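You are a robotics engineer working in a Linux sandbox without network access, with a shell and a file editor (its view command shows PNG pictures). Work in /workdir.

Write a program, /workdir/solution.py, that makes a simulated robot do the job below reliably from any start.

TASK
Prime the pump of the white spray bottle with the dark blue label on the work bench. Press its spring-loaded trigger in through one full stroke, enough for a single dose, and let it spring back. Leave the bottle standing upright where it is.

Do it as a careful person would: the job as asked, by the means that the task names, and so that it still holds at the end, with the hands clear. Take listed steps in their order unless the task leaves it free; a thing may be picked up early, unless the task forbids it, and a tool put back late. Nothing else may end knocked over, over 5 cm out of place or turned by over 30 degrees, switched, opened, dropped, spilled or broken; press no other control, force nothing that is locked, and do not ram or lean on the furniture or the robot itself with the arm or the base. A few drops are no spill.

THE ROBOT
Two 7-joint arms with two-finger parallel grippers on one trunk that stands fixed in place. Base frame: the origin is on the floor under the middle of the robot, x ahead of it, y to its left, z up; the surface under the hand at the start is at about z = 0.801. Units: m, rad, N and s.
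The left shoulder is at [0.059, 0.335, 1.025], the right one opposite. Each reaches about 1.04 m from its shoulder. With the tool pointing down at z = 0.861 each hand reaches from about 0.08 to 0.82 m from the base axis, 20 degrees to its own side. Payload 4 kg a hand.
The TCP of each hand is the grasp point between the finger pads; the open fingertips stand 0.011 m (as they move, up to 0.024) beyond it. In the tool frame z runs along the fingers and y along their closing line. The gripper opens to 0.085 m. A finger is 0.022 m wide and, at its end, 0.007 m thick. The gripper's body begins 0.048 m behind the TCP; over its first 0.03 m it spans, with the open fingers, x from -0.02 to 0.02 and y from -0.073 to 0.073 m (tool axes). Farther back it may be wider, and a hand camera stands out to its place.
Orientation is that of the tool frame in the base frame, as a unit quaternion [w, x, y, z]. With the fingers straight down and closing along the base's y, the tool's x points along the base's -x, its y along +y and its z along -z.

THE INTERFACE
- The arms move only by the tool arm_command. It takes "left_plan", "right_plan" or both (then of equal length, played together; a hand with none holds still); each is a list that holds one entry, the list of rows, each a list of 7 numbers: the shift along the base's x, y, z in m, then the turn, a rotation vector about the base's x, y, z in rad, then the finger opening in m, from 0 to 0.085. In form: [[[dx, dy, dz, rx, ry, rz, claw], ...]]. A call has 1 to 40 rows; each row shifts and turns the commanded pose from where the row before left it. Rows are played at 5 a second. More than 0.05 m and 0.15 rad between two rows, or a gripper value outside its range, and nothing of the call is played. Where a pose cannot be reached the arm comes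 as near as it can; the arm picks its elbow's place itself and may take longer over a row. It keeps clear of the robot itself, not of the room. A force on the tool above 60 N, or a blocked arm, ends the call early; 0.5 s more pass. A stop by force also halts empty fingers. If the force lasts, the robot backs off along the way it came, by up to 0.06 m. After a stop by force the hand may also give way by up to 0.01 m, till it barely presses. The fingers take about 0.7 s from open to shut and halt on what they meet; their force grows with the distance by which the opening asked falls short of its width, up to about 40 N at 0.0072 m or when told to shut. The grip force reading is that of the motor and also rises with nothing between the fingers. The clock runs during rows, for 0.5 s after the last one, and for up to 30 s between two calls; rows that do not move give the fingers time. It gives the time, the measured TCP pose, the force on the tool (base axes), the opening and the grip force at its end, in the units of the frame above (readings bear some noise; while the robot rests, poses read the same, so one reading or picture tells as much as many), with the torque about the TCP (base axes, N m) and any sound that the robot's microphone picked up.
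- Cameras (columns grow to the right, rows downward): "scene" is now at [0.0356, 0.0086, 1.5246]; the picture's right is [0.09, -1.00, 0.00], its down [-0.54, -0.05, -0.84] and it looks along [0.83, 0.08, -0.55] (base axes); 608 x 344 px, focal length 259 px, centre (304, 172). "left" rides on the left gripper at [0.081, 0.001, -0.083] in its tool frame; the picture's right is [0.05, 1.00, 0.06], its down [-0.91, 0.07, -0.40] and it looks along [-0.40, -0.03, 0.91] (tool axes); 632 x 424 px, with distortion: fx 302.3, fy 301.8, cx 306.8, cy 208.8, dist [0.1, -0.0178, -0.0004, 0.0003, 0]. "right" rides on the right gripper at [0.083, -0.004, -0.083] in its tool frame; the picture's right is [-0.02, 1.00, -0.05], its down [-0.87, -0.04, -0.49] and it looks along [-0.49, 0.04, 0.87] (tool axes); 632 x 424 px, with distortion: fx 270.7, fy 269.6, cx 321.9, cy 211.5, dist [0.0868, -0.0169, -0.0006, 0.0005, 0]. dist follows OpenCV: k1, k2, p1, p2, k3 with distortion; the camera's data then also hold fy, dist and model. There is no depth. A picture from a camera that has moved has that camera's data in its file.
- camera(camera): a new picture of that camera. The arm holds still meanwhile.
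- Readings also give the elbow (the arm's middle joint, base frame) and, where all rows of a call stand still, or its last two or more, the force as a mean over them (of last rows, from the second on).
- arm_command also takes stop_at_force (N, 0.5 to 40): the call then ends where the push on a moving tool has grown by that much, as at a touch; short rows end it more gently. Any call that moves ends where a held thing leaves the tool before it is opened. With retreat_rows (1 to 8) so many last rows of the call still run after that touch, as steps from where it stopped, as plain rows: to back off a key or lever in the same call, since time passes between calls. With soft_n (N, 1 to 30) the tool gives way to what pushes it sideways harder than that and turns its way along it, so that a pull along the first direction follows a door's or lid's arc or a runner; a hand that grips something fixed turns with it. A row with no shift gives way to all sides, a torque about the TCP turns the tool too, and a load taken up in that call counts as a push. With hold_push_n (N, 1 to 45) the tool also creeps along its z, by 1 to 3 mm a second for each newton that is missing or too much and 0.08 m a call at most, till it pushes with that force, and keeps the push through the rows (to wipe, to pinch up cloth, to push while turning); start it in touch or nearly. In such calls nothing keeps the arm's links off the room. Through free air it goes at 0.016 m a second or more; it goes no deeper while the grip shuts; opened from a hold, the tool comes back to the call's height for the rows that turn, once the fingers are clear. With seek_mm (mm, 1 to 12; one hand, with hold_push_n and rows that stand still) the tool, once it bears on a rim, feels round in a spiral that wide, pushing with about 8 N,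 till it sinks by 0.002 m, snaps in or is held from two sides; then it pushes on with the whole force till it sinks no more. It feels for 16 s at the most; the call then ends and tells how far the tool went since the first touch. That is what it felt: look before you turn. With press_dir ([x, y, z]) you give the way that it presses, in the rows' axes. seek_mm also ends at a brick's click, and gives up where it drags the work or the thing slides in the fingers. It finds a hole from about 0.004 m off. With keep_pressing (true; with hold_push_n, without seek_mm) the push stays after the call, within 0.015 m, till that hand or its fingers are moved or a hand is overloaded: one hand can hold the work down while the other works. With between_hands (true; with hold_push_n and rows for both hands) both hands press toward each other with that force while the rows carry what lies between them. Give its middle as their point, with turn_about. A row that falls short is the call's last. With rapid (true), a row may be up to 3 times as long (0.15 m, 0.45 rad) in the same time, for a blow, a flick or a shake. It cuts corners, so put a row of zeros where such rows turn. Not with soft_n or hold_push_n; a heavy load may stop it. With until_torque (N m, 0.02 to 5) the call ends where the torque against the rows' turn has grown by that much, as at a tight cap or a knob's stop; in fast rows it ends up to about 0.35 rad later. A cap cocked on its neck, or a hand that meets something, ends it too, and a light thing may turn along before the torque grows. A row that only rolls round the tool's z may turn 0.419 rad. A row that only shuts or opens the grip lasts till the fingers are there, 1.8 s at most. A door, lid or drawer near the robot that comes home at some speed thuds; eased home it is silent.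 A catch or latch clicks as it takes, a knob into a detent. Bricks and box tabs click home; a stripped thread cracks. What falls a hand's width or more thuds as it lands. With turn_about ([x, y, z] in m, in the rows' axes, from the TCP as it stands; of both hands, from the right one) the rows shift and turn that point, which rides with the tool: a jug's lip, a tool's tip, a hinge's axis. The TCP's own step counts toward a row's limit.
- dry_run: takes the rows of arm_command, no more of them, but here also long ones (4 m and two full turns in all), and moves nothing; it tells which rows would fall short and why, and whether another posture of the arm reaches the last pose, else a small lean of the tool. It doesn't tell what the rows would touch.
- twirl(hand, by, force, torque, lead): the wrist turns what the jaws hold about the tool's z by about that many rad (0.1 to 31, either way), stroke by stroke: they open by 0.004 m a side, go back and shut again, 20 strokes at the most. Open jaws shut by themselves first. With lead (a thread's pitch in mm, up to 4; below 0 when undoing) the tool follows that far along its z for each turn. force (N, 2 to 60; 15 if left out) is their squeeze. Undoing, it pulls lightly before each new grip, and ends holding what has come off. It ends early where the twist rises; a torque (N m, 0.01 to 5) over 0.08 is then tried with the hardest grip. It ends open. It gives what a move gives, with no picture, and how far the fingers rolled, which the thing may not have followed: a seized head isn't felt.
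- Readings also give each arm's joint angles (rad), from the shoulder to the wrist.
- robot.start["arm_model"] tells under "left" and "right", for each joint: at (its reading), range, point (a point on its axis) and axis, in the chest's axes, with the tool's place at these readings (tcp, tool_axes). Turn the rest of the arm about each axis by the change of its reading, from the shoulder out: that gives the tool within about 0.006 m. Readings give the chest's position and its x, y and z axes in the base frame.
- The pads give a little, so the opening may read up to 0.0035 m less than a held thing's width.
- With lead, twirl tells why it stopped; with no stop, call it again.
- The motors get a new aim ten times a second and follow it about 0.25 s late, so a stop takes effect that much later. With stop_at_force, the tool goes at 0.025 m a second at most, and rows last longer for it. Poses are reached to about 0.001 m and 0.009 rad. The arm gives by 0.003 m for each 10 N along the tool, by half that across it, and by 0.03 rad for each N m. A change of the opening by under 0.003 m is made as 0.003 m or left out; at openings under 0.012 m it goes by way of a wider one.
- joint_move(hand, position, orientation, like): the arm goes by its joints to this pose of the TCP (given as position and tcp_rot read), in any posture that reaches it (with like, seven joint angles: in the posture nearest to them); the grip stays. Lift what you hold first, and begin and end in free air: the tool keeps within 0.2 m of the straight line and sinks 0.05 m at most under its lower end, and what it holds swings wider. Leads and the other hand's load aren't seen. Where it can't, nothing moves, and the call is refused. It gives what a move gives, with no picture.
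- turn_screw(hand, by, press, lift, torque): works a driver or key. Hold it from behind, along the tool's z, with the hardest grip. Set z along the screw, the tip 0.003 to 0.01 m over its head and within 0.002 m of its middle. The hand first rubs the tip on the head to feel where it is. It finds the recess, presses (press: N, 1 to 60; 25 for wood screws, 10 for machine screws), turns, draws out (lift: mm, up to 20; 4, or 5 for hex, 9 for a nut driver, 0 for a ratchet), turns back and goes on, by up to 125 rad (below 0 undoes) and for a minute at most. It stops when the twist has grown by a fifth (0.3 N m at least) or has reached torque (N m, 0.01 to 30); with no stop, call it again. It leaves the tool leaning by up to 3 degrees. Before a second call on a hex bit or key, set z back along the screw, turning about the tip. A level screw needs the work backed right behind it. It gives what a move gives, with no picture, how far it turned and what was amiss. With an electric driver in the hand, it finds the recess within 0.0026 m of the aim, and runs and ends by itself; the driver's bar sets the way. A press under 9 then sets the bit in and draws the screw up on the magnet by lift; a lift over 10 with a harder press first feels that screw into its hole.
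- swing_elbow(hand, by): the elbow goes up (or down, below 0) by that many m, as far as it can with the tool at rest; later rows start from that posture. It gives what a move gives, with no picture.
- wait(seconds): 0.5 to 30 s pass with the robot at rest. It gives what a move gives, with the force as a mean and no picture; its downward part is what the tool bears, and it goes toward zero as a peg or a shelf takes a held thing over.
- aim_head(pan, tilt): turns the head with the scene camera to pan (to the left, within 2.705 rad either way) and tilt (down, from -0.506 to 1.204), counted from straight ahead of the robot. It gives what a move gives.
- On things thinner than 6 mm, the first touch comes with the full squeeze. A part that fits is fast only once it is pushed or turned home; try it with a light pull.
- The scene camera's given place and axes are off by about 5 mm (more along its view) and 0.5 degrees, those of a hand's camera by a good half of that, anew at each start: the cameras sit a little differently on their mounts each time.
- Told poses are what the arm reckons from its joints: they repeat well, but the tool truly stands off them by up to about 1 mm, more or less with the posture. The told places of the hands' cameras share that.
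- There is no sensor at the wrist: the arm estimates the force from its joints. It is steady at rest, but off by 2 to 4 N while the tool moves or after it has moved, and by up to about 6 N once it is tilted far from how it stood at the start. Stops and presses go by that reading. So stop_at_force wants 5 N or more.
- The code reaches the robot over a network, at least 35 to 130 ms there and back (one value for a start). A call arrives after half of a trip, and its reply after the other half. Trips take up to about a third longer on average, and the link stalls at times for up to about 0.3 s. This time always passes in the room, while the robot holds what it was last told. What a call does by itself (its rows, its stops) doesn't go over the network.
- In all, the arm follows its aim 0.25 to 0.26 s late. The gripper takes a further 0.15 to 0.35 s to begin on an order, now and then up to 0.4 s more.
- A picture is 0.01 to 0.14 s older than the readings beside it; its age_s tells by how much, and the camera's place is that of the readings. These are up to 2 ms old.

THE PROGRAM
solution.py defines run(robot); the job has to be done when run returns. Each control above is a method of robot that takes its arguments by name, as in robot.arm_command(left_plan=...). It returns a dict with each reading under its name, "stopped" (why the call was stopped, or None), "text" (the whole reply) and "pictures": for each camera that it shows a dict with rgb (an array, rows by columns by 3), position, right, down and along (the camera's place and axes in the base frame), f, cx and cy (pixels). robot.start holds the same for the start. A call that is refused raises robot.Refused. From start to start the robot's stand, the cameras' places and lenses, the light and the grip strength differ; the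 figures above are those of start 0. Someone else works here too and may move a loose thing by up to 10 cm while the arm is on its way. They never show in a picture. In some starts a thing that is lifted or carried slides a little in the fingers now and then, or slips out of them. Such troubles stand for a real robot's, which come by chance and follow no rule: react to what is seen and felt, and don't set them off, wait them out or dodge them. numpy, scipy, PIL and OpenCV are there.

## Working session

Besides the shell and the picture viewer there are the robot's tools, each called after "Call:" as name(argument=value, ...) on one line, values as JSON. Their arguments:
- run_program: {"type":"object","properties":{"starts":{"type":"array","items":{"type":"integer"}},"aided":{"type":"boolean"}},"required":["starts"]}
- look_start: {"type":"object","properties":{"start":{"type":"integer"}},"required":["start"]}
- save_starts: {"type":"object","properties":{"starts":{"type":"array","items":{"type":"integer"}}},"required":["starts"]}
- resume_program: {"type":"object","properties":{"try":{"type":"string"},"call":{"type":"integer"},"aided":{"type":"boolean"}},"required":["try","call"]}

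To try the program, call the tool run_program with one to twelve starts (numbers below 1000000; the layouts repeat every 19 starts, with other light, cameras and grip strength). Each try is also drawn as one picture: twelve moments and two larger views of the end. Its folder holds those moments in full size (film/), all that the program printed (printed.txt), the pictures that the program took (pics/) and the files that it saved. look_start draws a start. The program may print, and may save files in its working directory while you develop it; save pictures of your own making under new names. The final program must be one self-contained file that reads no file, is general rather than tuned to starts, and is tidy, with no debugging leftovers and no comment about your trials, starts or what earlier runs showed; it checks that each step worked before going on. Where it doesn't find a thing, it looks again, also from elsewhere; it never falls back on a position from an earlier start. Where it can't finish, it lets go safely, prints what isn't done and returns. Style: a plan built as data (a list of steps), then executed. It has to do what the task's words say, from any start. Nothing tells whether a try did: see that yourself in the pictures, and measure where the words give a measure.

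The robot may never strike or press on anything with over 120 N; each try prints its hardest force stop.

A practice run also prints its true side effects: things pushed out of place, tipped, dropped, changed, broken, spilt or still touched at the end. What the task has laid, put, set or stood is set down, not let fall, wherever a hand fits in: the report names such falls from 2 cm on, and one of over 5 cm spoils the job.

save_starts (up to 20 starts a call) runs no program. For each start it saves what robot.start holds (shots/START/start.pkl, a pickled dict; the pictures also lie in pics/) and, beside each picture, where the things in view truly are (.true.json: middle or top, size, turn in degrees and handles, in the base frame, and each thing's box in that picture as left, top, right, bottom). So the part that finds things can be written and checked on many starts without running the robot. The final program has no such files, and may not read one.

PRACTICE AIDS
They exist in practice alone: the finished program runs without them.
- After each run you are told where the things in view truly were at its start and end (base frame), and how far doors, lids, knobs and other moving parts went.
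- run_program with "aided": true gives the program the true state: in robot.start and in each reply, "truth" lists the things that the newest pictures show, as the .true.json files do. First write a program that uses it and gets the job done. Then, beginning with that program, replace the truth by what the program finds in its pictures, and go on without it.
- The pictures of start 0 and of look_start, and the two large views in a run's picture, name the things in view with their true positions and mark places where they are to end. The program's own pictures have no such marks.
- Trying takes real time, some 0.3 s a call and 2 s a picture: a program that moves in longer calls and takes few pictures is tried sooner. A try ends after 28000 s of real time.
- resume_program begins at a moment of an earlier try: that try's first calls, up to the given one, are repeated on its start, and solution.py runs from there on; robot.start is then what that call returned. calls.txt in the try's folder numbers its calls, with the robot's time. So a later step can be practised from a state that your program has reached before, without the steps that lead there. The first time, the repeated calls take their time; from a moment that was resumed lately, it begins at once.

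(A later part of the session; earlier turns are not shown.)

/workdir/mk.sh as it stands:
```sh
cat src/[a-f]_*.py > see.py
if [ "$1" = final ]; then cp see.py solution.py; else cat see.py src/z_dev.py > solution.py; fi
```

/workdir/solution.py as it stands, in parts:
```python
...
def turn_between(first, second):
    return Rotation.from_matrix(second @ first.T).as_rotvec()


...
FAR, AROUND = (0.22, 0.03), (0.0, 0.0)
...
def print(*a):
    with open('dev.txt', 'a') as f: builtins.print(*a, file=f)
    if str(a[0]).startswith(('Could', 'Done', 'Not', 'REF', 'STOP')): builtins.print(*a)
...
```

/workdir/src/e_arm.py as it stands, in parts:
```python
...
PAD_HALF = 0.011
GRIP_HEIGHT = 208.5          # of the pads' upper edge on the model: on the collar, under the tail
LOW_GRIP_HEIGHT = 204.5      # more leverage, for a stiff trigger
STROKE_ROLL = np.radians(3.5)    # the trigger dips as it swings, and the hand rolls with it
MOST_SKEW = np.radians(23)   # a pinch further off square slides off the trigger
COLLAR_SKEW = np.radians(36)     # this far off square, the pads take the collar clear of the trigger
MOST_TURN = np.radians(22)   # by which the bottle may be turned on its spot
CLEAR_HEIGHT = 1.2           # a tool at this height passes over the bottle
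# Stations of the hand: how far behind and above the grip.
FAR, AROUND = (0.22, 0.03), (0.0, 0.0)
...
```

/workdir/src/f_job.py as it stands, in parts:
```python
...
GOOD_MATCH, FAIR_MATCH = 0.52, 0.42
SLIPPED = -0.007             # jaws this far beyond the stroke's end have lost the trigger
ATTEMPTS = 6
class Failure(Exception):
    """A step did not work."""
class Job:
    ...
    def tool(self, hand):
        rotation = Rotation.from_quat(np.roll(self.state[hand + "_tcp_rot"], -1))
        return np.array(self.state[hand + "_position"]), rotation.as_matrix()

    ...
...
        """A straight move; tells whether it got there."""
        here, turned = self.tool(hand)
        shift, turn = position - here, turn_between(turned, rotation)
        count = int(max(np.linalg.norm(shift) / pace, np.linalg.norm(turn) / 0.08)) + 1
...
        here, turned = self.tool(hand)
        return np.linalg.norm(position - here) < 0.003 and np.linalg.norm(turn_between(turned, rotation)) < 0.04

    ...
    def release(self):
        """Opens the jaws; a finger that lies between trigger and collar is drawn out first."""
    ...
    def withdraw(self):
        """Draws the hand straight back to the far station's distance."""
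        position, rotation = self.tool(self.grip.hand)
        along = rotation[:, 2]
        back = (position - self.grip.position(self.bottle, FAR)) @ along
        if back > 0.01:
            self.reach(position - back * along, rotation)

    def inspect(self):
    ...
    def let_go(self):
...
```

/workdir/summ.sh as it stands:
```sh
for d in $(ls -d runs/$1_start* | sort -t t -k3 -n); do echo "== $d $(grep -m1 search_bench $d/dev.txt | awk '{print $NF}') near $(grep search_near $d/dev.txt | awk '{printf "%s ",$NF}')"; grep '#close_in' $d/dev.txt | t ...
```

Call:
run_program(starts=[19,22,24,25,30], aided=true)

```text
start 19: the program ran to its end; ended at 45 s after 31 calls; force stops 0; side effects: none; picture: runs/025_start19/film.png
truly, at the start (base frame, m): blunt pencil middle [0.703, -0.334, 0.804], turned -126.0 degrees; rechargeable cell middle [0.532, -0.526, 0.808], turned -48.0 degrees; card in a pouch middle [0.629, -0.479, 0.801], turned -48.0 degrees; rechargeable cell middle [0.505, -0.55, 0.808], turned -48.0 degrees; blunt pencil middle [0.741, -0.331, 0.804], turned -129.0 degrees; rechargeable cell middle [0.478, -0.574, 0.808], turned -48.0 degrees; blunt pencil middle [0.754, -0.364, 0.804], turned -138.0 degrees; alkaline cell middle [0.451, -0.598, 0.808], turned -48.0 degrees; alkaline cell middle [0.424, -0.622, 0.808], turned -48.0 degrees; cell test key middle [0.528, -0.651, 0.824], slid to -0.0 (shut 0.0, open 0.003); card in a pouch middle [0.819, -0.391, 0.801], turned -48.0 degrees; badge picture middle [0.839, -0.22, 0.801], turned -81.0 degrees; cell tester middle [0.556, -0.653, 0.811], turned -138.0 degrees
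truly, at the end (base frame, m): spray bottle trigger middle [0.891, -0.079, 1.012], turned to -0.0 degrees (shut 0.0, open 20.0); spray bottle middle [0.858, -0.09, 0.927], turned -162.0 degrees; expired card middle [1.064, 0.02, 0.801], turned -143.0 degrees; expired card middle [0.997, -0.09, 0.801], turned -112.0 degrees; expired card middle [0.947, -0.175, 0.801], turned -140.0 degrees; badge picture middle [0.839, -0.22, 0.801], turned -81.0 degrees; badge picture middle [0.902, -0.221, 0.801], turned -91.0 degrees; expired card middle [1.162, 0.082, 0.801], turned -105.0 degrees; rechargeable cell middle [0.478, -0.574, 0.808], turned -48.0 degrees; alkaline cell middle [0.451, -0.598, 0.808], turned -48.0 degrees; rechargeable cell middle [0.505, -0.55, 0.808], turned -48.0 degrees; alkaline cell middle [0.424, -0.622, 0.808], turned -48.0 degrees; rechargeable cell middle [0.532, -0.526, 0.808], turned -48.0 degrees; cell test key middle [0.528, -0.651, 0.824], slid to -0.0 (shut 0.0, open 0.003); ink pad middle [0.252, -0.642, 0.807], turned -138.0 degrees
truly, parts that move: cell test key slides from 0 (shut) to 3 (open) mm: -0 at the start, -0 to -0 on the way, -0 at the end; spray bottle trigger turns from 0 (shut) to 20 (open) degrees: -0 at the start, -0 to 20 on the way, -0 at the end; jar zero key slides from 0 (shut) to 3 (open) mm: -0 at the start, -0 to -0 on the way, -0 at the end; shavings drawer slides from 0 (shut) to 56 (open) mm: -0 at the start, -0 to -0 on the way, -0 at the end
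Could test: displaced after 0 (0.09, 0.04)
REFUSED joint_move it found no way there; nothing moved [-0.33  0.9  -0.56  1.34  1.18 -0.91 -0.44]
REFUSED joint_move it found no way there; nothing moved [-0.33  0.9  -0.56  1.34  1.18 -0.91 -0.44]
Done: the trigger went through one stroke and sprang back, and the bottle stands.

start 22: the program ran to its end; ended at 59 s after 38 calls; force stops 0; side effects: none; picture: runs/025_start22/film.png
truly, at the start (base frame, m): spray bottle trigger middle [0.632, 0.551, 1.006], turned to -0.0 degrees (shut 0.0, open 20.0); spray bottle middle [0.617, 0.52, 0.92], turned -117.0 degrees; expired card middle [0.727, 0.548, 0.791], turned -68.0 degrees; expired card middle [0.693, 0.71, 0.791], turned -129.0 degrees; expired card middle [0.733, 0.659, 0.791], turned -125.0 degrees; badge picture middle [0.729, 0.425, 0.791], turned -78.0 degrees; rechargeable cell middle [0.684, -0.022, 0.798], turned -5.0 degrees; badge picture middle [0.728, 0.377, 0.791], turned -132.0 degrees; rechargeable cell middle [0.68, -0.058, 0.798], turned -5.0 degrees; blunt pencil middle [0.653, 0.184, 0.794], turned -72.0 degrees; rechargeable cell middle [0.677, -0.094, 0.798], turned -5.0 degrees; alkaline cell middle [0.674, -0.13, 0.798], turned -5.0 degrees; card in a pouch middle [0.722, 0.078, 0.791], turned -5.0 degrees
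truly, at the end (base frame, m): spray bottle trigger middle [0.632, 0.547, 1.006], turned to -0.0 degrees (shut 0.0, open 20.0); spray bottle middle [0.615, 0.516, 0.92], turned -117.0 degrees; expired card middle [0.693, 0.71, 0.791], turned -129.0 degrees; expired card middle [0.733, 0.659, 0.791], turned -125.0 degrees; expired card middle [0.727, 0.548, 0.791], turned -68.0 degrees; receipt pad middle [0.42, -0.486, 0.794], turned -5.0 degrees; expired card middle [0.729, 0.82, 0.791], turned -137.0 degrees; left code dial middle [0.367, -0.651, 0.824], turned to 0.0 degrees (shut 0.0, open 240.0); cash box lid middle [0.436, -0.718, 0.866], turned to -0.0 degrees (shut 0.0, open 100.0); badge picture middle [0.729, 0.425, 0.791], turned -78.0 degrees; paid stamp middle [0.548, -0.407, 0.83], turned -95.0 degrees; badge picture middle [0.728, 0.377, 0.791], turned -132.0 degrees; middle code dial middle [0.361, -0.711, 0.824], turned to 0.0 degrees (shut 0.0, open 240.0); card divider middle [0.827, 0.606, 0.791], turned -95.0 degrees
truly, parts that move: spray bottle trigger turns from 0 (shut) to 20 (open) degrees: -0 at the start, -0 to 20 on the way, -0 at the end; shavings drawer slides from 0 (shut) to 56 (open) mm: -0 at the start, -0 to -0 on the way, -0 at the end; left code dial turns from 0 (shut) to 240 (open) degrees: 0 at the start, 0 to 0 on the way, 0 at the end; cash box lid turns from 0 (shut) to 100 (open) degrees: -0 at the start, -0 to -0 on the way, -0 at the end; middle code dial turns from 0 (shut) to 240 (open) degrees: 0 at the start, 0 to 0 on the way, 0 at the end
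Could test: displaced after 2 (-0.03, -0.09)
Could not close in on the trigger: the bottle is no longer where it was seen.
Done: the trigger went through one stroke and sprang back, and the bottle stands.

start 24: the program ran to its end; ended at 59 s after 40 calls; force stops 0; side effects: none; picture: runs/025_start24/film.png
truly, at the start (base frame, m): rechargeable cell middle [0.575, -0.495, 0.814], turned -49.0 degrees; rechargeable cell middle [0.547, -0.519, 0.814], turned -49.0 degrees; blunt pencil middle [0.725, -0.249, 0.81], turned -137.0 degrees; rechargeable cell middle [0.52, -0.543, 0.814], turned -49.0 degrees; card in a pouch middle [0.672, -0.449, 0.807], turned -49.0 degrees; alkaline cell middle [0.493, -0.566, 0.814], turned -49.0 degrees; alkaline cell middle [0.466, -0.59, 0.814], turned -49.0 degrees; blunt pencil middle [0.778, -0.321, 0.81], turned -137.0 degrees; blunt pencil middle [0.798, -0.335, 0.81], turned -139.0 degrees; cell test key middle [0.569, -0.62, 0.83], slid to -0.0 (shut 0.0, open 0.003)
truly, at the end (base frame, m): spray bottle trigger middle [0.918, -0.034, 1.019], turned to -0.0 degrees (shut 0.0, open 20.0); spray bottle middle [0.904, -0.066, 0.934], turned -113.0 degrees; blunt pencil middle [0.725, -0.249, 0.81], turned -137.0 degrees; expired card middle [0.937, -0.132, 0.807], turned -141.0 degrees; badge picture middle [0.888, -0.237, 0.807], turned -123.0 degrees; badge picture middle [0.955, -0.19, 0.807], turned -108.0 degrees; blunt pencil middle [0.778, -0.321, 0.81], turned -137.0 degrees; alkaline cell middle [0.466, -0.59, 0.814], turned -49.0 degrees; alkaline cell middle [0.493, -0.566, 0.814], turned -49.0 degrees; rechargeable cell middle [0.52, -0.543, 0.814], turned -49.0 degrees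; ink pad middle [0.294, -0.608, 0.813], turned -139.0 degrees; badge shell middle [0.999, -0.197, 0.809], turned -95.0 degrees; rechargeable cell middle [0.547, -0.519, 0.814], turned -49.0 degrees; blunt pencil middle [0.798, -0.335, 0.81], turned -139.0 degrees; badge shell middle [0.924, -0.276, 0.809], turned -129.0 degrees; expired card middle [1.069, -0.095, 0.807], turned -87.0 degrees
truly, parts that move: cell test key slides from 0 (shut) to 3 (open) mm: -0 at the start, -0 to -0 on the way, -0 at the end; spray bottle trigger turns from 0 (shut) to 20 (open) degrees: -0 at the start, -0 to 20 on the way, -0 at the end
REFUSED joint_move it found no way there; nothing moved [ 0.16  0.69 -0.48  1.92 -0.09 -1.33  0.37]
Could test: displaced after 4 (0.02, 0.02)
Could not close in on the trigger: the bottle is no longer where it was seen.
Done: the trigger went through one stroke and sprang back, and the bottle stands.

start 25: the program ran to its end; ended at 64 s after 42 calls; force stops 0; side effects: none; picture: runs/025_start25/film.png
truly, at the start (base frame, m): blunt pencil middle [0.701, -0.225, 0.802], turned -111.0 degrees
truly, at the end (base frame, m): spray bottle trigger middle [0.858, 0.07, 1.024], turned to -0.0 degrees (shut 0.0, open 20.0); spray bottle middle [0.865, 0.034, 0.934], turned -80.0 degrees; blunt pencil middle [0.701, -0.225, 0.802], turned -111.0 degrees; badge picture middle [0.865, -0.106, 0.799], turned -129.0 degrees; blunt pencil middle [0.768, -0.243, 0.802], turned -130.0 degrees; expired card middle [0.925, -0.047, 0.799], turned -132.0 degrees; blunt pencil middle [0.779, -0.268, 0.802], turned -129.0 degrees; badge shell middle [0.89, -0.185, 0.801], turned -91.0 degrees; badge picture middle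 [0.953, -0.125, 0.799], turned -89.0 degrees; expired card middle [0.982, 0.046, 0.799], turned -128.0 degrees; card in a pouch middle [0.857, -0.275, 0.799], turned -42.0 degrees; badge shell middle [0.975, -0.188, 0.801], turned -89.0 degrees; card in a pouch middle [0.678, -0.383, 0.799], turned -42.0 degrees
truly, parts that move: spray bottle trigger turns from 0 (shut) to 20 (open) degrees: -0 at the start, -0 to 20 on the way, -0 at the end; jar zero key slides from 0 (shut) to 3 (open) mm: -0 at the start, -0 to -0 on the way, -0 at the end; sharpener crank turns from 0 (shut) to 360 (open) degrees: 0 at the start, 0 to 0 on the way, 0 at the end
REFUSED joint_move it found no way there; nothing moved [ 0.45  0.68 -0.55  1.93 -0.54 -1.57  0.52]
Could test: displaced after 5 (0.0, 0.06)
Could not close in on the trigger: the bottle is no longer where it was seen.
Done: the trigger went through one stroke and sprang back, and the bottle stands.

start 30: the program ran to its end; ended at 46 s after 29 calls; force stops 0; side effects: none; picture: runs/025_start30/film.png
truly, at the start (base frame, m): blunt pencil middle [0.756, -0.128, 0.812], turned -144.0 degrees; blunt pencil middle [0.767, -0.195, 0.812], turned -143.0 degrees; card in a pouch middle [0.704, -0.353, 0.809], turned -38.0 degrees; rechargeable cell middle [0.617, -0.417, 0.815], turned -38.0 degrees; blunt pencil middle [0.809, -0.232, 0.812], turned -129.0 degrees; rechargeable cell middle [0.595, -0.445, 0.815], turned -38.0 degrees; rechargeable cell middle [0.573, -0.474, 0.815], turned -38.0 degrees; badge picture middle [0.857, -0.103, 0.809], turned -139.0 degrees; spray bottle middle [0.844, 0.066, 0.937], turned -150.0 degrees; alkaline cell middle [0.55, -0.502, 0.815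], turned -38.0 degrees; card in a pouch middle [0.875, -0.233, 0.809], turned -38.0 degrees; badge picture middle [0.88, -0.046, 0.809], turned -139.0 degrees; badge shell middle [0.906, -0.148, 0.81], turned -150.0 degrees; alkaline cell middle [0.528, -0.53, 0.815], turned -38.0 degrees
truly, at the end (base frame, m): spray bottle trigger middle [0.877, 0.083, 1.023], turned to -0.0 degrees (shut 0.0, open 20.0); spray bottle middle [0.847, 0.066, 0.937], turned -151.0 degrees; expired card middle [0.985, 0.14, 0.809], turned -70.0 degrees; expired card middle [0.953, 0.044, 0.809], turned -80.0 degrees; badge picture middle [0.88, -0.046, 0.809], turned -139.0 degrees; expired card middle [1.067, 0.156, 0.809], turned -120.0 degrees; ink pad middle [0.362, -0.58, 0.814], turned -128.0 degrees; alkaline cell middle [0.528, -0.53, 0.815], turned -38.0 degrees; paid stamp middle [0.294, -0.667, 0.847], turned -128.0 degrees; alkaline cell middle [0.55, -0.502, 0.815], turned -38.0 degrees; rechargeable cell middle [0.573, -0.474, 0.815], turned -38.0 degrees; badge picture middle [0.857, -0.103, 0.809], turned -139.0 degrees; expired card middle [1.13, 0.239, 0.809], turned -134.0 degrees; blunt pencil middle [0.756, -0.128, 0.812], turned -144.0 degrees; rechargeable cell middle [0.595, -0.445, 0.815], turned -38.0 degrees; mobile phone middle [0.513, -0.648, 0.813], turned -122.0 degrees
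truly, parts that move: spray bottle trigger turns from 0 (shut) to 20 (open) degrees: -0 at the start, -0 to 20 on the way, -0 at the end
Could test: displaced after 0 (0.05, -0.086)
REFUSED joint_move it found no way there; nothing moved [-0.46  0.94 -0.5   1.16  1.59 -1.14 -0.81]
Done: the trigger went through one stroke and sprang back, and the bottle stands.
```

```bash
cd /workdir && sh summ.sh 025 | grep -v -E 'REF|asked [678]'
```

```text
== runs/025_start19 0.66 near 0.73 0.81 
 18.5 0.982 m=[0.84, 0.84, 0.79] err=[ 0.7 -2.6 -0.2] -0.8 left 1 0 q=[ 0.1  1.4 -0.3  0.5  1.7 -1.  -1.2]
Could test: displaced after 0 (0.09, 0.04)
# heard click
  39.4 asked 36.9 got 45.6 (rest 59.0 full 47.9) F=42.1 [0.2, 0.5, 2.0] (20.0, [0.886, -0.081, 1.034], [0.858, -0.09, 0.928], -161.0, 1, [0.801, 1.055])
== runs/025_start22 0.67 near 0.8 0.76 0.8 0.79 
 63.4 0.985 m=[0.8, 0.87, 0.82] err=[-0.1 -0.6 -0.3] 0.3 left 1 0 q=[-0.9  0.9 -0.1  1.9  1.4 -1.4 -0.3]
Could test: displaced after 2 (-0.03, -0.09)
Could not close in on the trigger: the bottle is no longer where it was seen.
# heard click
  53.4 asked 37.1 got 47.2 (rest 59.2 full 48.1) F=35.6 [-3.1, -0.5, -1.9] (20.0, [0.635, 0.547, 1.028], [0.619, 0.52, 0.92], -117.0, 1, [0.791, 1.05])
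== runs/025_start24 0.74 near 0.76 0.75 0.74 0.76 
 68.4 0.971 m=[0.75, 0.75, 0.83] err=[0.2 0.4 0.6] 0.6 left 1 0 q=[ 0.3  1.2 -0.4  1.1 -0.  -0.7  0.4]
Could test: displaced after 4 (0.02, 0.02)
Could not close in on the trigger: the bottle is no longer where it was seen.
# heard click
  53.0 asked 36.4 got 46.5 (rest 58.4 full 47.4) F=29.3 [2.5, -5.0, -3.6] (20.0, [0.922, -0.032, 1.041], [0.909, -0.059, 0.934], -112.0, 1, [0.806, 1.062])
== runs/025_start25 0.79 near 0.85 0.83 0.84 0.85 
 101.2 1.040 m=[0.85, 0.86, 0.78] err=[0.4 0.4 0.3] 0.2 right 1 0 q=[ 0.4  1.1 -0.4  1.3 -0.4 -1.   0.6]
Could test: displaced after 5 (0.0, 0.06)
Could not close in on the trigger: the bottle is no longer where it was seen.
# heard click
  58.2 asked 39.7 got 50.5 (rest 62.5 full 50.7) F=30.6 [-0.5, 1.2, 0.4] (20.0, [0.861, 0.07, 1.047], [0.866, 0.038, 0.934], -79.0, 1, [0.798, 1.07])
== runs/025_start30 0.7 near 0.79 0.76 
 30.0 0.986 m=[0.83, 0.8, 0.76] err=[-0.1 -1.  -0.5] 0.2 left 1 0 q=[-0.2  1.2 -0.4  1.   1.5 -1.  -0.8]
Could test: displaced after 0 (0.05, -0.086)
# heard click
  40.1 asked 37.1 got 47.2 (rest 59.3 full 48.1) F=36.7 [3.7, -2.7, 1.4] (20.0, [0.873, 0.079, 1.046], [0.847, 0.065, 0.938], -151.0, 1, [0.808, 1.067])
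```

```bash
cd /workdir && python3 - <<'EOF'
p='src/e_arm.py'; s=open(p).read()
a=s.index('GRIP_HEIGHT = 208.5'); b=s.index('# Stations of the hand')
s=s[:a]+'''GRIP_HEIGHT = 208.5            # of the pads' upper edge on the model: on the collar, under the tail
LOW_GRIP_HEIGHT = 204.5        # more leverage, for a stiff trigger
STROKE_ROLL = np.radians(3.5)  # the trigger dips as it swings, and the hand rolls with it
MOST_SKEW = np.radians(23)     # a pinch further off square may slide off the trigger
COLLAR_SKEW = np.radians(36)   # this far off square, the pads take the collar clear of the trigger
MOST_TURN = np.radians(22)     # by which the bottle may be turned on its spot
CLEAR_HEIGHT = 1.2             # a tool at this height passes over the bottle
'''+s[b:]
open(p,'w').write(s)
p='src/f_job.py'; s=open(p).read()
s=s.replace("SLIPPED = -0.007             # jaws this far beyond the stroke's end have lost the trigger","OFF_TRIGGER = -0.007           # jaws this far beyond the stroke's end are not on the trigger").replace('SLIPPED','OFF_TRIGGER')
s=s.replace("here, turned = self.tool(hand)","here, facing = self.tool(hand)").replace("turn_between(turned, rotation)","turn_between(facing, rotation)")
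open(p,'w').write(s)
EOF
sh mk.sh final; python3 -c "import solution"; python3 -m pyflakes solution.py 2>&1 | head; grep -n -E 'open\(|pickle|truth' solution.py; wc -l solution.py; cat src/f_job.py
```

```text
python3.13: No module named pyflakes
835 solution.py
# ---------------------------------------------------------------------------------------------
# The job.

PARKED = {"left": (0.38, 0.48, CLEAR_HEIGHT), "right": (0.38, -0.48, CLEAR_HEIGHT)}
HEAD_AIMS = [(0.0, 0.6), (0.6, 0.6), (-0.6, 0.6), (0.3, 0.95), (-0.3, 0.3)]
TOP_PARTS = ["collar", "head", "nozzle", "trigger"]
GOOD_MATCH, FAIR_MATCH = 0.52, 0.42
OFF_TRIGGER = -0.007           # jaws this far beyond the stroke's end are not on the trigger
ATTEMPTS = 6


class Failure(Exception):
    """A step did not work."""


class Job:
    def __init__(self, robot):
        self.robot, self.state = robot, robot.start
        self.arms = {hand: Arm(robot.start, hand) for hand in PARKED}
        self.mounts = {}
        self.views = []
        self.bottle = self.grip = None
        self.grip_height = GRIP_HEIGHT
        self.turned = self.holding = self.pressed = False
        self.clicks = 0

    # Moving.

    def call(self, control, **arguments):
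        self.state = getattr(self.robot, control)(**arguments)
        if self.holding:
            self.watch_pump()
        if self.state["stopped"]:
            raise Failure(self.state["stopped"])

    def tool(self, hand):
        rotation = Rotation.from_quat(np.roll(self.state[hand + "_tcp_rot"], -1))
        return np.array(self.state[hand + "_position"]), rotation.as_matrix()

    def joints(self, hand):
        return np.array(self.state[hand + "_joint angles"])

    def opening(self):
        return self.state[self.grip.hand + "_gripper_width"]

    def grip_force(self):
        return self.state[self.grip.hand + "_grip_force"]

    def stroke_left(self):
        return self.opening() - self.grip.width(self.bottle, STROKE)

    def watch_pump(self):
        """A stroke is full once the pump clicks, or the jaws bear on the trigger at its stop."""
        at_stop = OFF_TRIGGER < self.stroke_left() < 0.0005 and self.grip_force() > 10
        self.clicks += str(self.state.get("heard")).count("click")
        self.pressed = self.pressed or at_stop or self.clicks > 0

    def play(self, hand, rows):
        for first in range(0, len(rows), 40):
            self.call("arm_command", **{hand + "_plan": [np.array(rows[first:first + 40]).tolist()]})

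    def move(self, hand, position, rotation, pace=0.03, opening=OPEN):
        """A straight move; tells whether it got there."""
        here, facing = self.tool(hand)
        shift, turn = position - here, turn_between(facing, rotation)
        count = int(max(np.linalg.norm(shift) / pace, np.linalg.norm(turn) / 0.08)) + 1
        self.play(hand, [[*shift / count, *turn / count, opening]] * count + [[0] * 6 + [opening]])
        here, facing = self.tool(hand)
        return np.linalg.norm(position - here) < 0.003 and np.linalg.norm(turn_between(facing, rotation)) < 0.04

    def take_posture(self, hand, joints):
        points, _, rotation = self.arms[hand].pose(joints)
        self.call("joint_move", hand=hand, position=points[-1].tolist(), like=joints.tolist(),
                  orientation=np.roll(Rotation.from_matrix(rotation).as_quat(), 1).tolist())

    def swing_over(self, hand, goal, leg=0.8):
        """Goes by the joints to above a posture, in short legs that stay above the bottle."""
        now = self.joints(hand)
        try:
            for joints in np.linspace(now, goal, int(abs(goal - now)[:6].max() / leg) + 2):
                joints = self.arms[hand].lifted(joints)
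                if abs(joints - self.joints(hand)).max() > 0.02:
                    self.take_posture(hand, joints)
        except self.robot.Refused:
            if leg < 0.15:
                raise
            self.swing_over(hand, goal, leg / 2)

    def park(self, hand):
        if np.linalg.norm(self.tool(hand)[0] - PARKED[hand]) > 0.05:
            self.swing_over(hand, np.array(self.robot.start[hand + "_joint angles"]))
            self.move(hand, np.array(PARKED[hand]), self.tool(hand)[1])

    def reach(self, position, rotation, opening=OPEN):
        if not self.move(self.grip.hand, position, rotation, 0.015, opening):
            raise Failure("the hand did not get to its place")

    def go(self, station):
        self.reach(self.grip.position(self.bottle, station), self.grip.rotation(self.bottle))

    def set_fingers(self, opening):
        self.play(self.grip.hand, [[0] * 6 + [opening]] * 3)

    def work_fingers(self, opening, pulled):
        """Sends the fingers to an opening while the hand keeps the pad at the collar in place.

        The opening is asked for at once: jaws told to stop within the stroke would work the
        springy trigger to and fro. The hand waits for a row, since the fingers answer late.
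        """
        hand = self.grip.hand
        position, rotation = self.grip.stroke_pose(self.bottle, pulled)
        for _ in range(4):
            here, facing = self.tool(hand)
            step = np.r_[position - here, turn_between(facing, rotation)]
            try:
                return self.play(hand, [[*share * step, opening] for share in (0.1, 0.45, 0.45, 0, 0, 0)])
            except Failure as stop:
                if "left the tool" not in str(stop):
                    raise
        raise Failure("the pads keep losing their hold")

    # Looking.

    def picture(self, camera):
        return View(self.robot.camera(camera=camera)["pictures"][camera])

    def look(self):
        """A view from the working hand, corrected for how its camera sits."""
        hand = self.grip.hand
        view = self.picture(hand)
        position, rotation = self.tool(hand)
        if hand not in self.mounts:
            shift, match = mount_error([View(self.robot.start["pictures"][hand]), view], position, rotation)
            if match > GOOD_MATCH:
                self.mounts[hand] = shift
        view.eye += rotation @ self.mounts.get(hand, np.zeros(3))
        return view

    def sightings(self):
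        """Searches for the bottle from one viewpoint after another."""
        if self.grip:
            yield search_near(self.look(), self.bottle)
        yield search_bench(self.picture("scene"))
        self.grip = None
        for hand in PARKED:
            self.park(hand)
        for pan, tilt in HEAD_AIMS:
            self.call("aim_head", pan=pan, tilt=tilt)
            self.call("wait", seconds=0.5)
            yield search_bench(self.picture("scene"))

    # The steps.

    def find_bottle(self):
        seen = []
        for bottle, match in self.sightings():
            seen.append((match, bottle))
            if match > GOOD_MATCH:
                break
        match, bottle = max(seen)
        if match < FAIR_MATCH:
            raise Failure("no picture shows it")
        self.bottle, self.grip = bottle, None

    def come_beside(self):
        for grip in grips(self.arms, self.bottle, self.grip_height):
            for joints in grip.postures(self.arms[grip.hand], self.bottle, self.joints(grip.hand)):
                try:
                    self.park("left" if grip.hand == "right" else "right")
                    self.swing_over(grip.hand, joints)
                    self.take_posture(grip.hand, joints)
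                except self.robot.Refused:
                    continue
                self.grip = grip
                return self.go(FAR)
        raise Failure("neither hand reaches the trigger")

    def take_aim(self):
        """Places the bottle by the hand's own camera, and squares the grip as far as the arm allows."""
        self.views = [self.look()]
        bottle, match = search_near(self.views[0], self.bottle)
        if match < GOOD_MATCH:
            raise Failure("the hand's camera does not show the bottle")
        hand = self.grip.hand
        for grip in grips(self.arms, bottle, self.grip_height):
            if (grip.hand == hand and grip.rotation(bottle)[:, 2] @ self.tool(hand)[1][:, 2] > 0.85
                    and grip.way_in(self.arms[hand], bottle, self.joints(hand))):
                self.bottle, self.grip = bottle, grip
                return
        raise Failure("the bottle is out of reach from this posture")

    def square_up(self):
        """Turns the bottle a little by its collar, if the arm reaches no pinch square enough to hold."""
        way, skew = np.sign(self.grip.skew), abs(self.grip.skew)
        if skew <= MOST_SKEW or self.turned:
            return
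        self.grip = self.grip._replace(skew=way * max(skew, COLLAR_SKEW))
        for station in WAY_IN[:-1]:
            self.close_in(station)
        self.reach(*self.grip.collar_pose(self.bottle))
        across = 2 * COLLAR_RADIUS * self.bottle.size / 1000
        self.holding = True
        self.set_fingers(across + 0.008)
        self.set_fingers(across - 0.005)
        if self.grip_force() < 5 or abs(self.opening() - across) > 0.004:
            raise Failure("the jaws do not hold the collar")
        self.turned = True
        self.bottle = self.bottle._replace(yaw=self.bottle.yaw + way * min(skew - MOST_SKEW / 2, MOST_TURN))
        self.reach(*self.grip.collar_pose(self.bottle), across - 0.005)
        self.release()
        self.withdraw()
        self.take_aim()

    def close_in(self, station):
        """Goes to a station and adds its view to the fit, which holds only if the bottle stayed."""
        self.go(station)
        self.views = self.views[-2:] + [self.look()]
        bottle = refine(self.views, self.bottle, (0.012, 0.008, 0.005, 0.003, 0.002, 0.0015))
        if min(view.match(bottle, TOP_PARTS) for view in self.views[-2:]) < FAIR_MATCH:
            raise Failure("the bottle is no longer where it was seen")
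        self.bottle = bottle

    def press(self):
        self.go(AROUND)
        self.holding = True
        self.work_fingers(self.grip.width(self.bottle, 0) + 0.006, 0)
        self.work_fingers(self.grip.width(self.bottle, STROKE) - 0.011, STROKE)
        if not self.pressed:
            self.call("wait", seconds=1)
        if not self.pressed:
            self.grip_height = LOW_GRIP_HEIGHT
            raise Failure("the trigger did not go all the way in")

    def release(self):
        """Opens the jaws; a finger that lies between trigger and collar is drawn out first."""
        if self.stroke_left() < OFF_TRIGGER:
            position, rotation = self.tool(self.grip.hand)
            loose = self.opening() + 0.008
            self.set_fingers(loose)
            self.reach(position - 0.04 * rotation[:, 2], rotation, loose)
            self.set_fingers(OPEN)
        else:
            self.work_fingers(OPEN, 0)
        if self.opening() < OPEN - 0.004:
            raise Failure("the fingers did not open")
        self.holding = False

    def withdraw(self):
        """Draws the hand straight back to the far station's distance."""
        position, rotation = self.tool(self.grip.hand)
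        along = rotation[:, 2]
        back = (position - self.grip.position(self.bottle, FAR)) @ along
        if back > 0.01:
            self.reach(position - back * along, rotation)

    def inspect(self):
        view = self.look()
        bottle, match = search_near(view, self.bottle)
        if match < FAIR_MATCH:
            raise Failure("the bottle is not seen standing in its place")
        pulled = max(np.linspace(0, STROKE, 6), key=lambda angle: view.match(bottle, ["trigger"], angle))
        if pulled > STROKE / 4:
            raise Failure("the trigger has not sprung back")
        if self.clicks > 1:
            raise Failure("the pump clicked more than once")

    def let_go(self):
        try:
            if self.holding:
                self.release()
            if self.grip:
                self.withdraw()
        except (Failure, self.robot.Refused) as trouble:
            print(f"Could not clear the hand: {trouble}.")


PLAN = [
    ("find the bottle", Job.find_bottle),
    ("bring a hand beside the bottle", Job.come_beside),
    ("take aim", Job.take_aim),
    ("square the bottle to the hand", Job.square_up),
    *(("close in on the trigger", Job.close_in, station) for station in WAY_IN),
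    ("press the trigger", Job.press),
    ("release the trigger", Job.release),
    ("draw the hand back", Job.withdraw),
    ("confirm the result", Job.inspect),
]


def run(robot):
    """Works through the plan; starts it over after a trouble, but never gives a second dose."""
    job = Job(robot)
    for _ in range(ATTEMPTS):
        for name, step, *arguments in PLAN:
            try:
                step(job, *arguments)
            except (Failure, robot.Refused) as trouble:
                print(f"Could not {name}: {trouble}.")
                job.let_go()
                break
        else:
            print("Done: the trigger went through one stroke and sprang back, and the bottle stands.")
            return
        if job.pressed:
            break
    print(f"Not done: {name}; the trigger was {'' if job.pressed else 'not '}pressed through its stroke.")
```

```bash
cd /workdir && python3 - <<'EOF'
p='src/f_job.py'; s=open(p).read()
a=s.index('    def withdraw('); b=s.index('    def inspect(')
s=s[:a]+'''    def withdraw(self):
        """Draws the hand straight back to the far station's distance."""
        hand = self.grip.hand
        position, rotation = self.tool(hand)
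        along, far = rotation[:, 2], self.grip.position(self.bottle, FAR)
        self.move(hand, position - max((position - far) @ along, 0) * along, rotation, 0.015)
        if (self.tool(hand)[0] - far) @ along > 0.07:
            raise Failure("the hand did not get clear of the bottle")

'''+s[b:]
a=s.index('    def let_go('); b=s.index('PLAN = [')
s=s[:a]+'''    def let_go(self):
        """Frees the bottle after a trouble; tells whether the hand got clear."""
        try:
            if self.holding:
                self.release()
            if self.grip:
                self.withdraw()
        except (Failure, self.robot.Refused) as trouble:
            print(f"Could not clear the hand: {trouble}.")
            return False
        return True


'''+s[b:]
s=s.replace('''                job.let_go()
                break''','''                break''').replace('''        if job.pressed:
            break''','''        if not job.let_go() or job.pressed:
            break''')
open(p,'w').write(s)
EOF
sh mk.sh final; python3 -c "import solution"; tail -20 solution.py
```

```text
    ("confirm the result", Job.inspect),
]


def run(robot):
    """Works through the plan; starts it over after a trouble, but never gives a second dose."""
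    job = Job(robot)
    for _ in range(ATTEMPTS):
        for name, step, *arguments in PLAN:
            try:
                step(job, *arguments)
            except (Failure, robot.Refused) as trouble:
                print(f"Could not {name}: {trouble}.")
                break
        else:
            print("Done: the trigger went through one stroke and sprang back, and the bottle stands.")
            return
        if not job.let_go() or job.pressed:
            break
    print(f"Not done: {name}; the trigger was {'' if job.pressed else 'not '}pressed through its stroke.")
```

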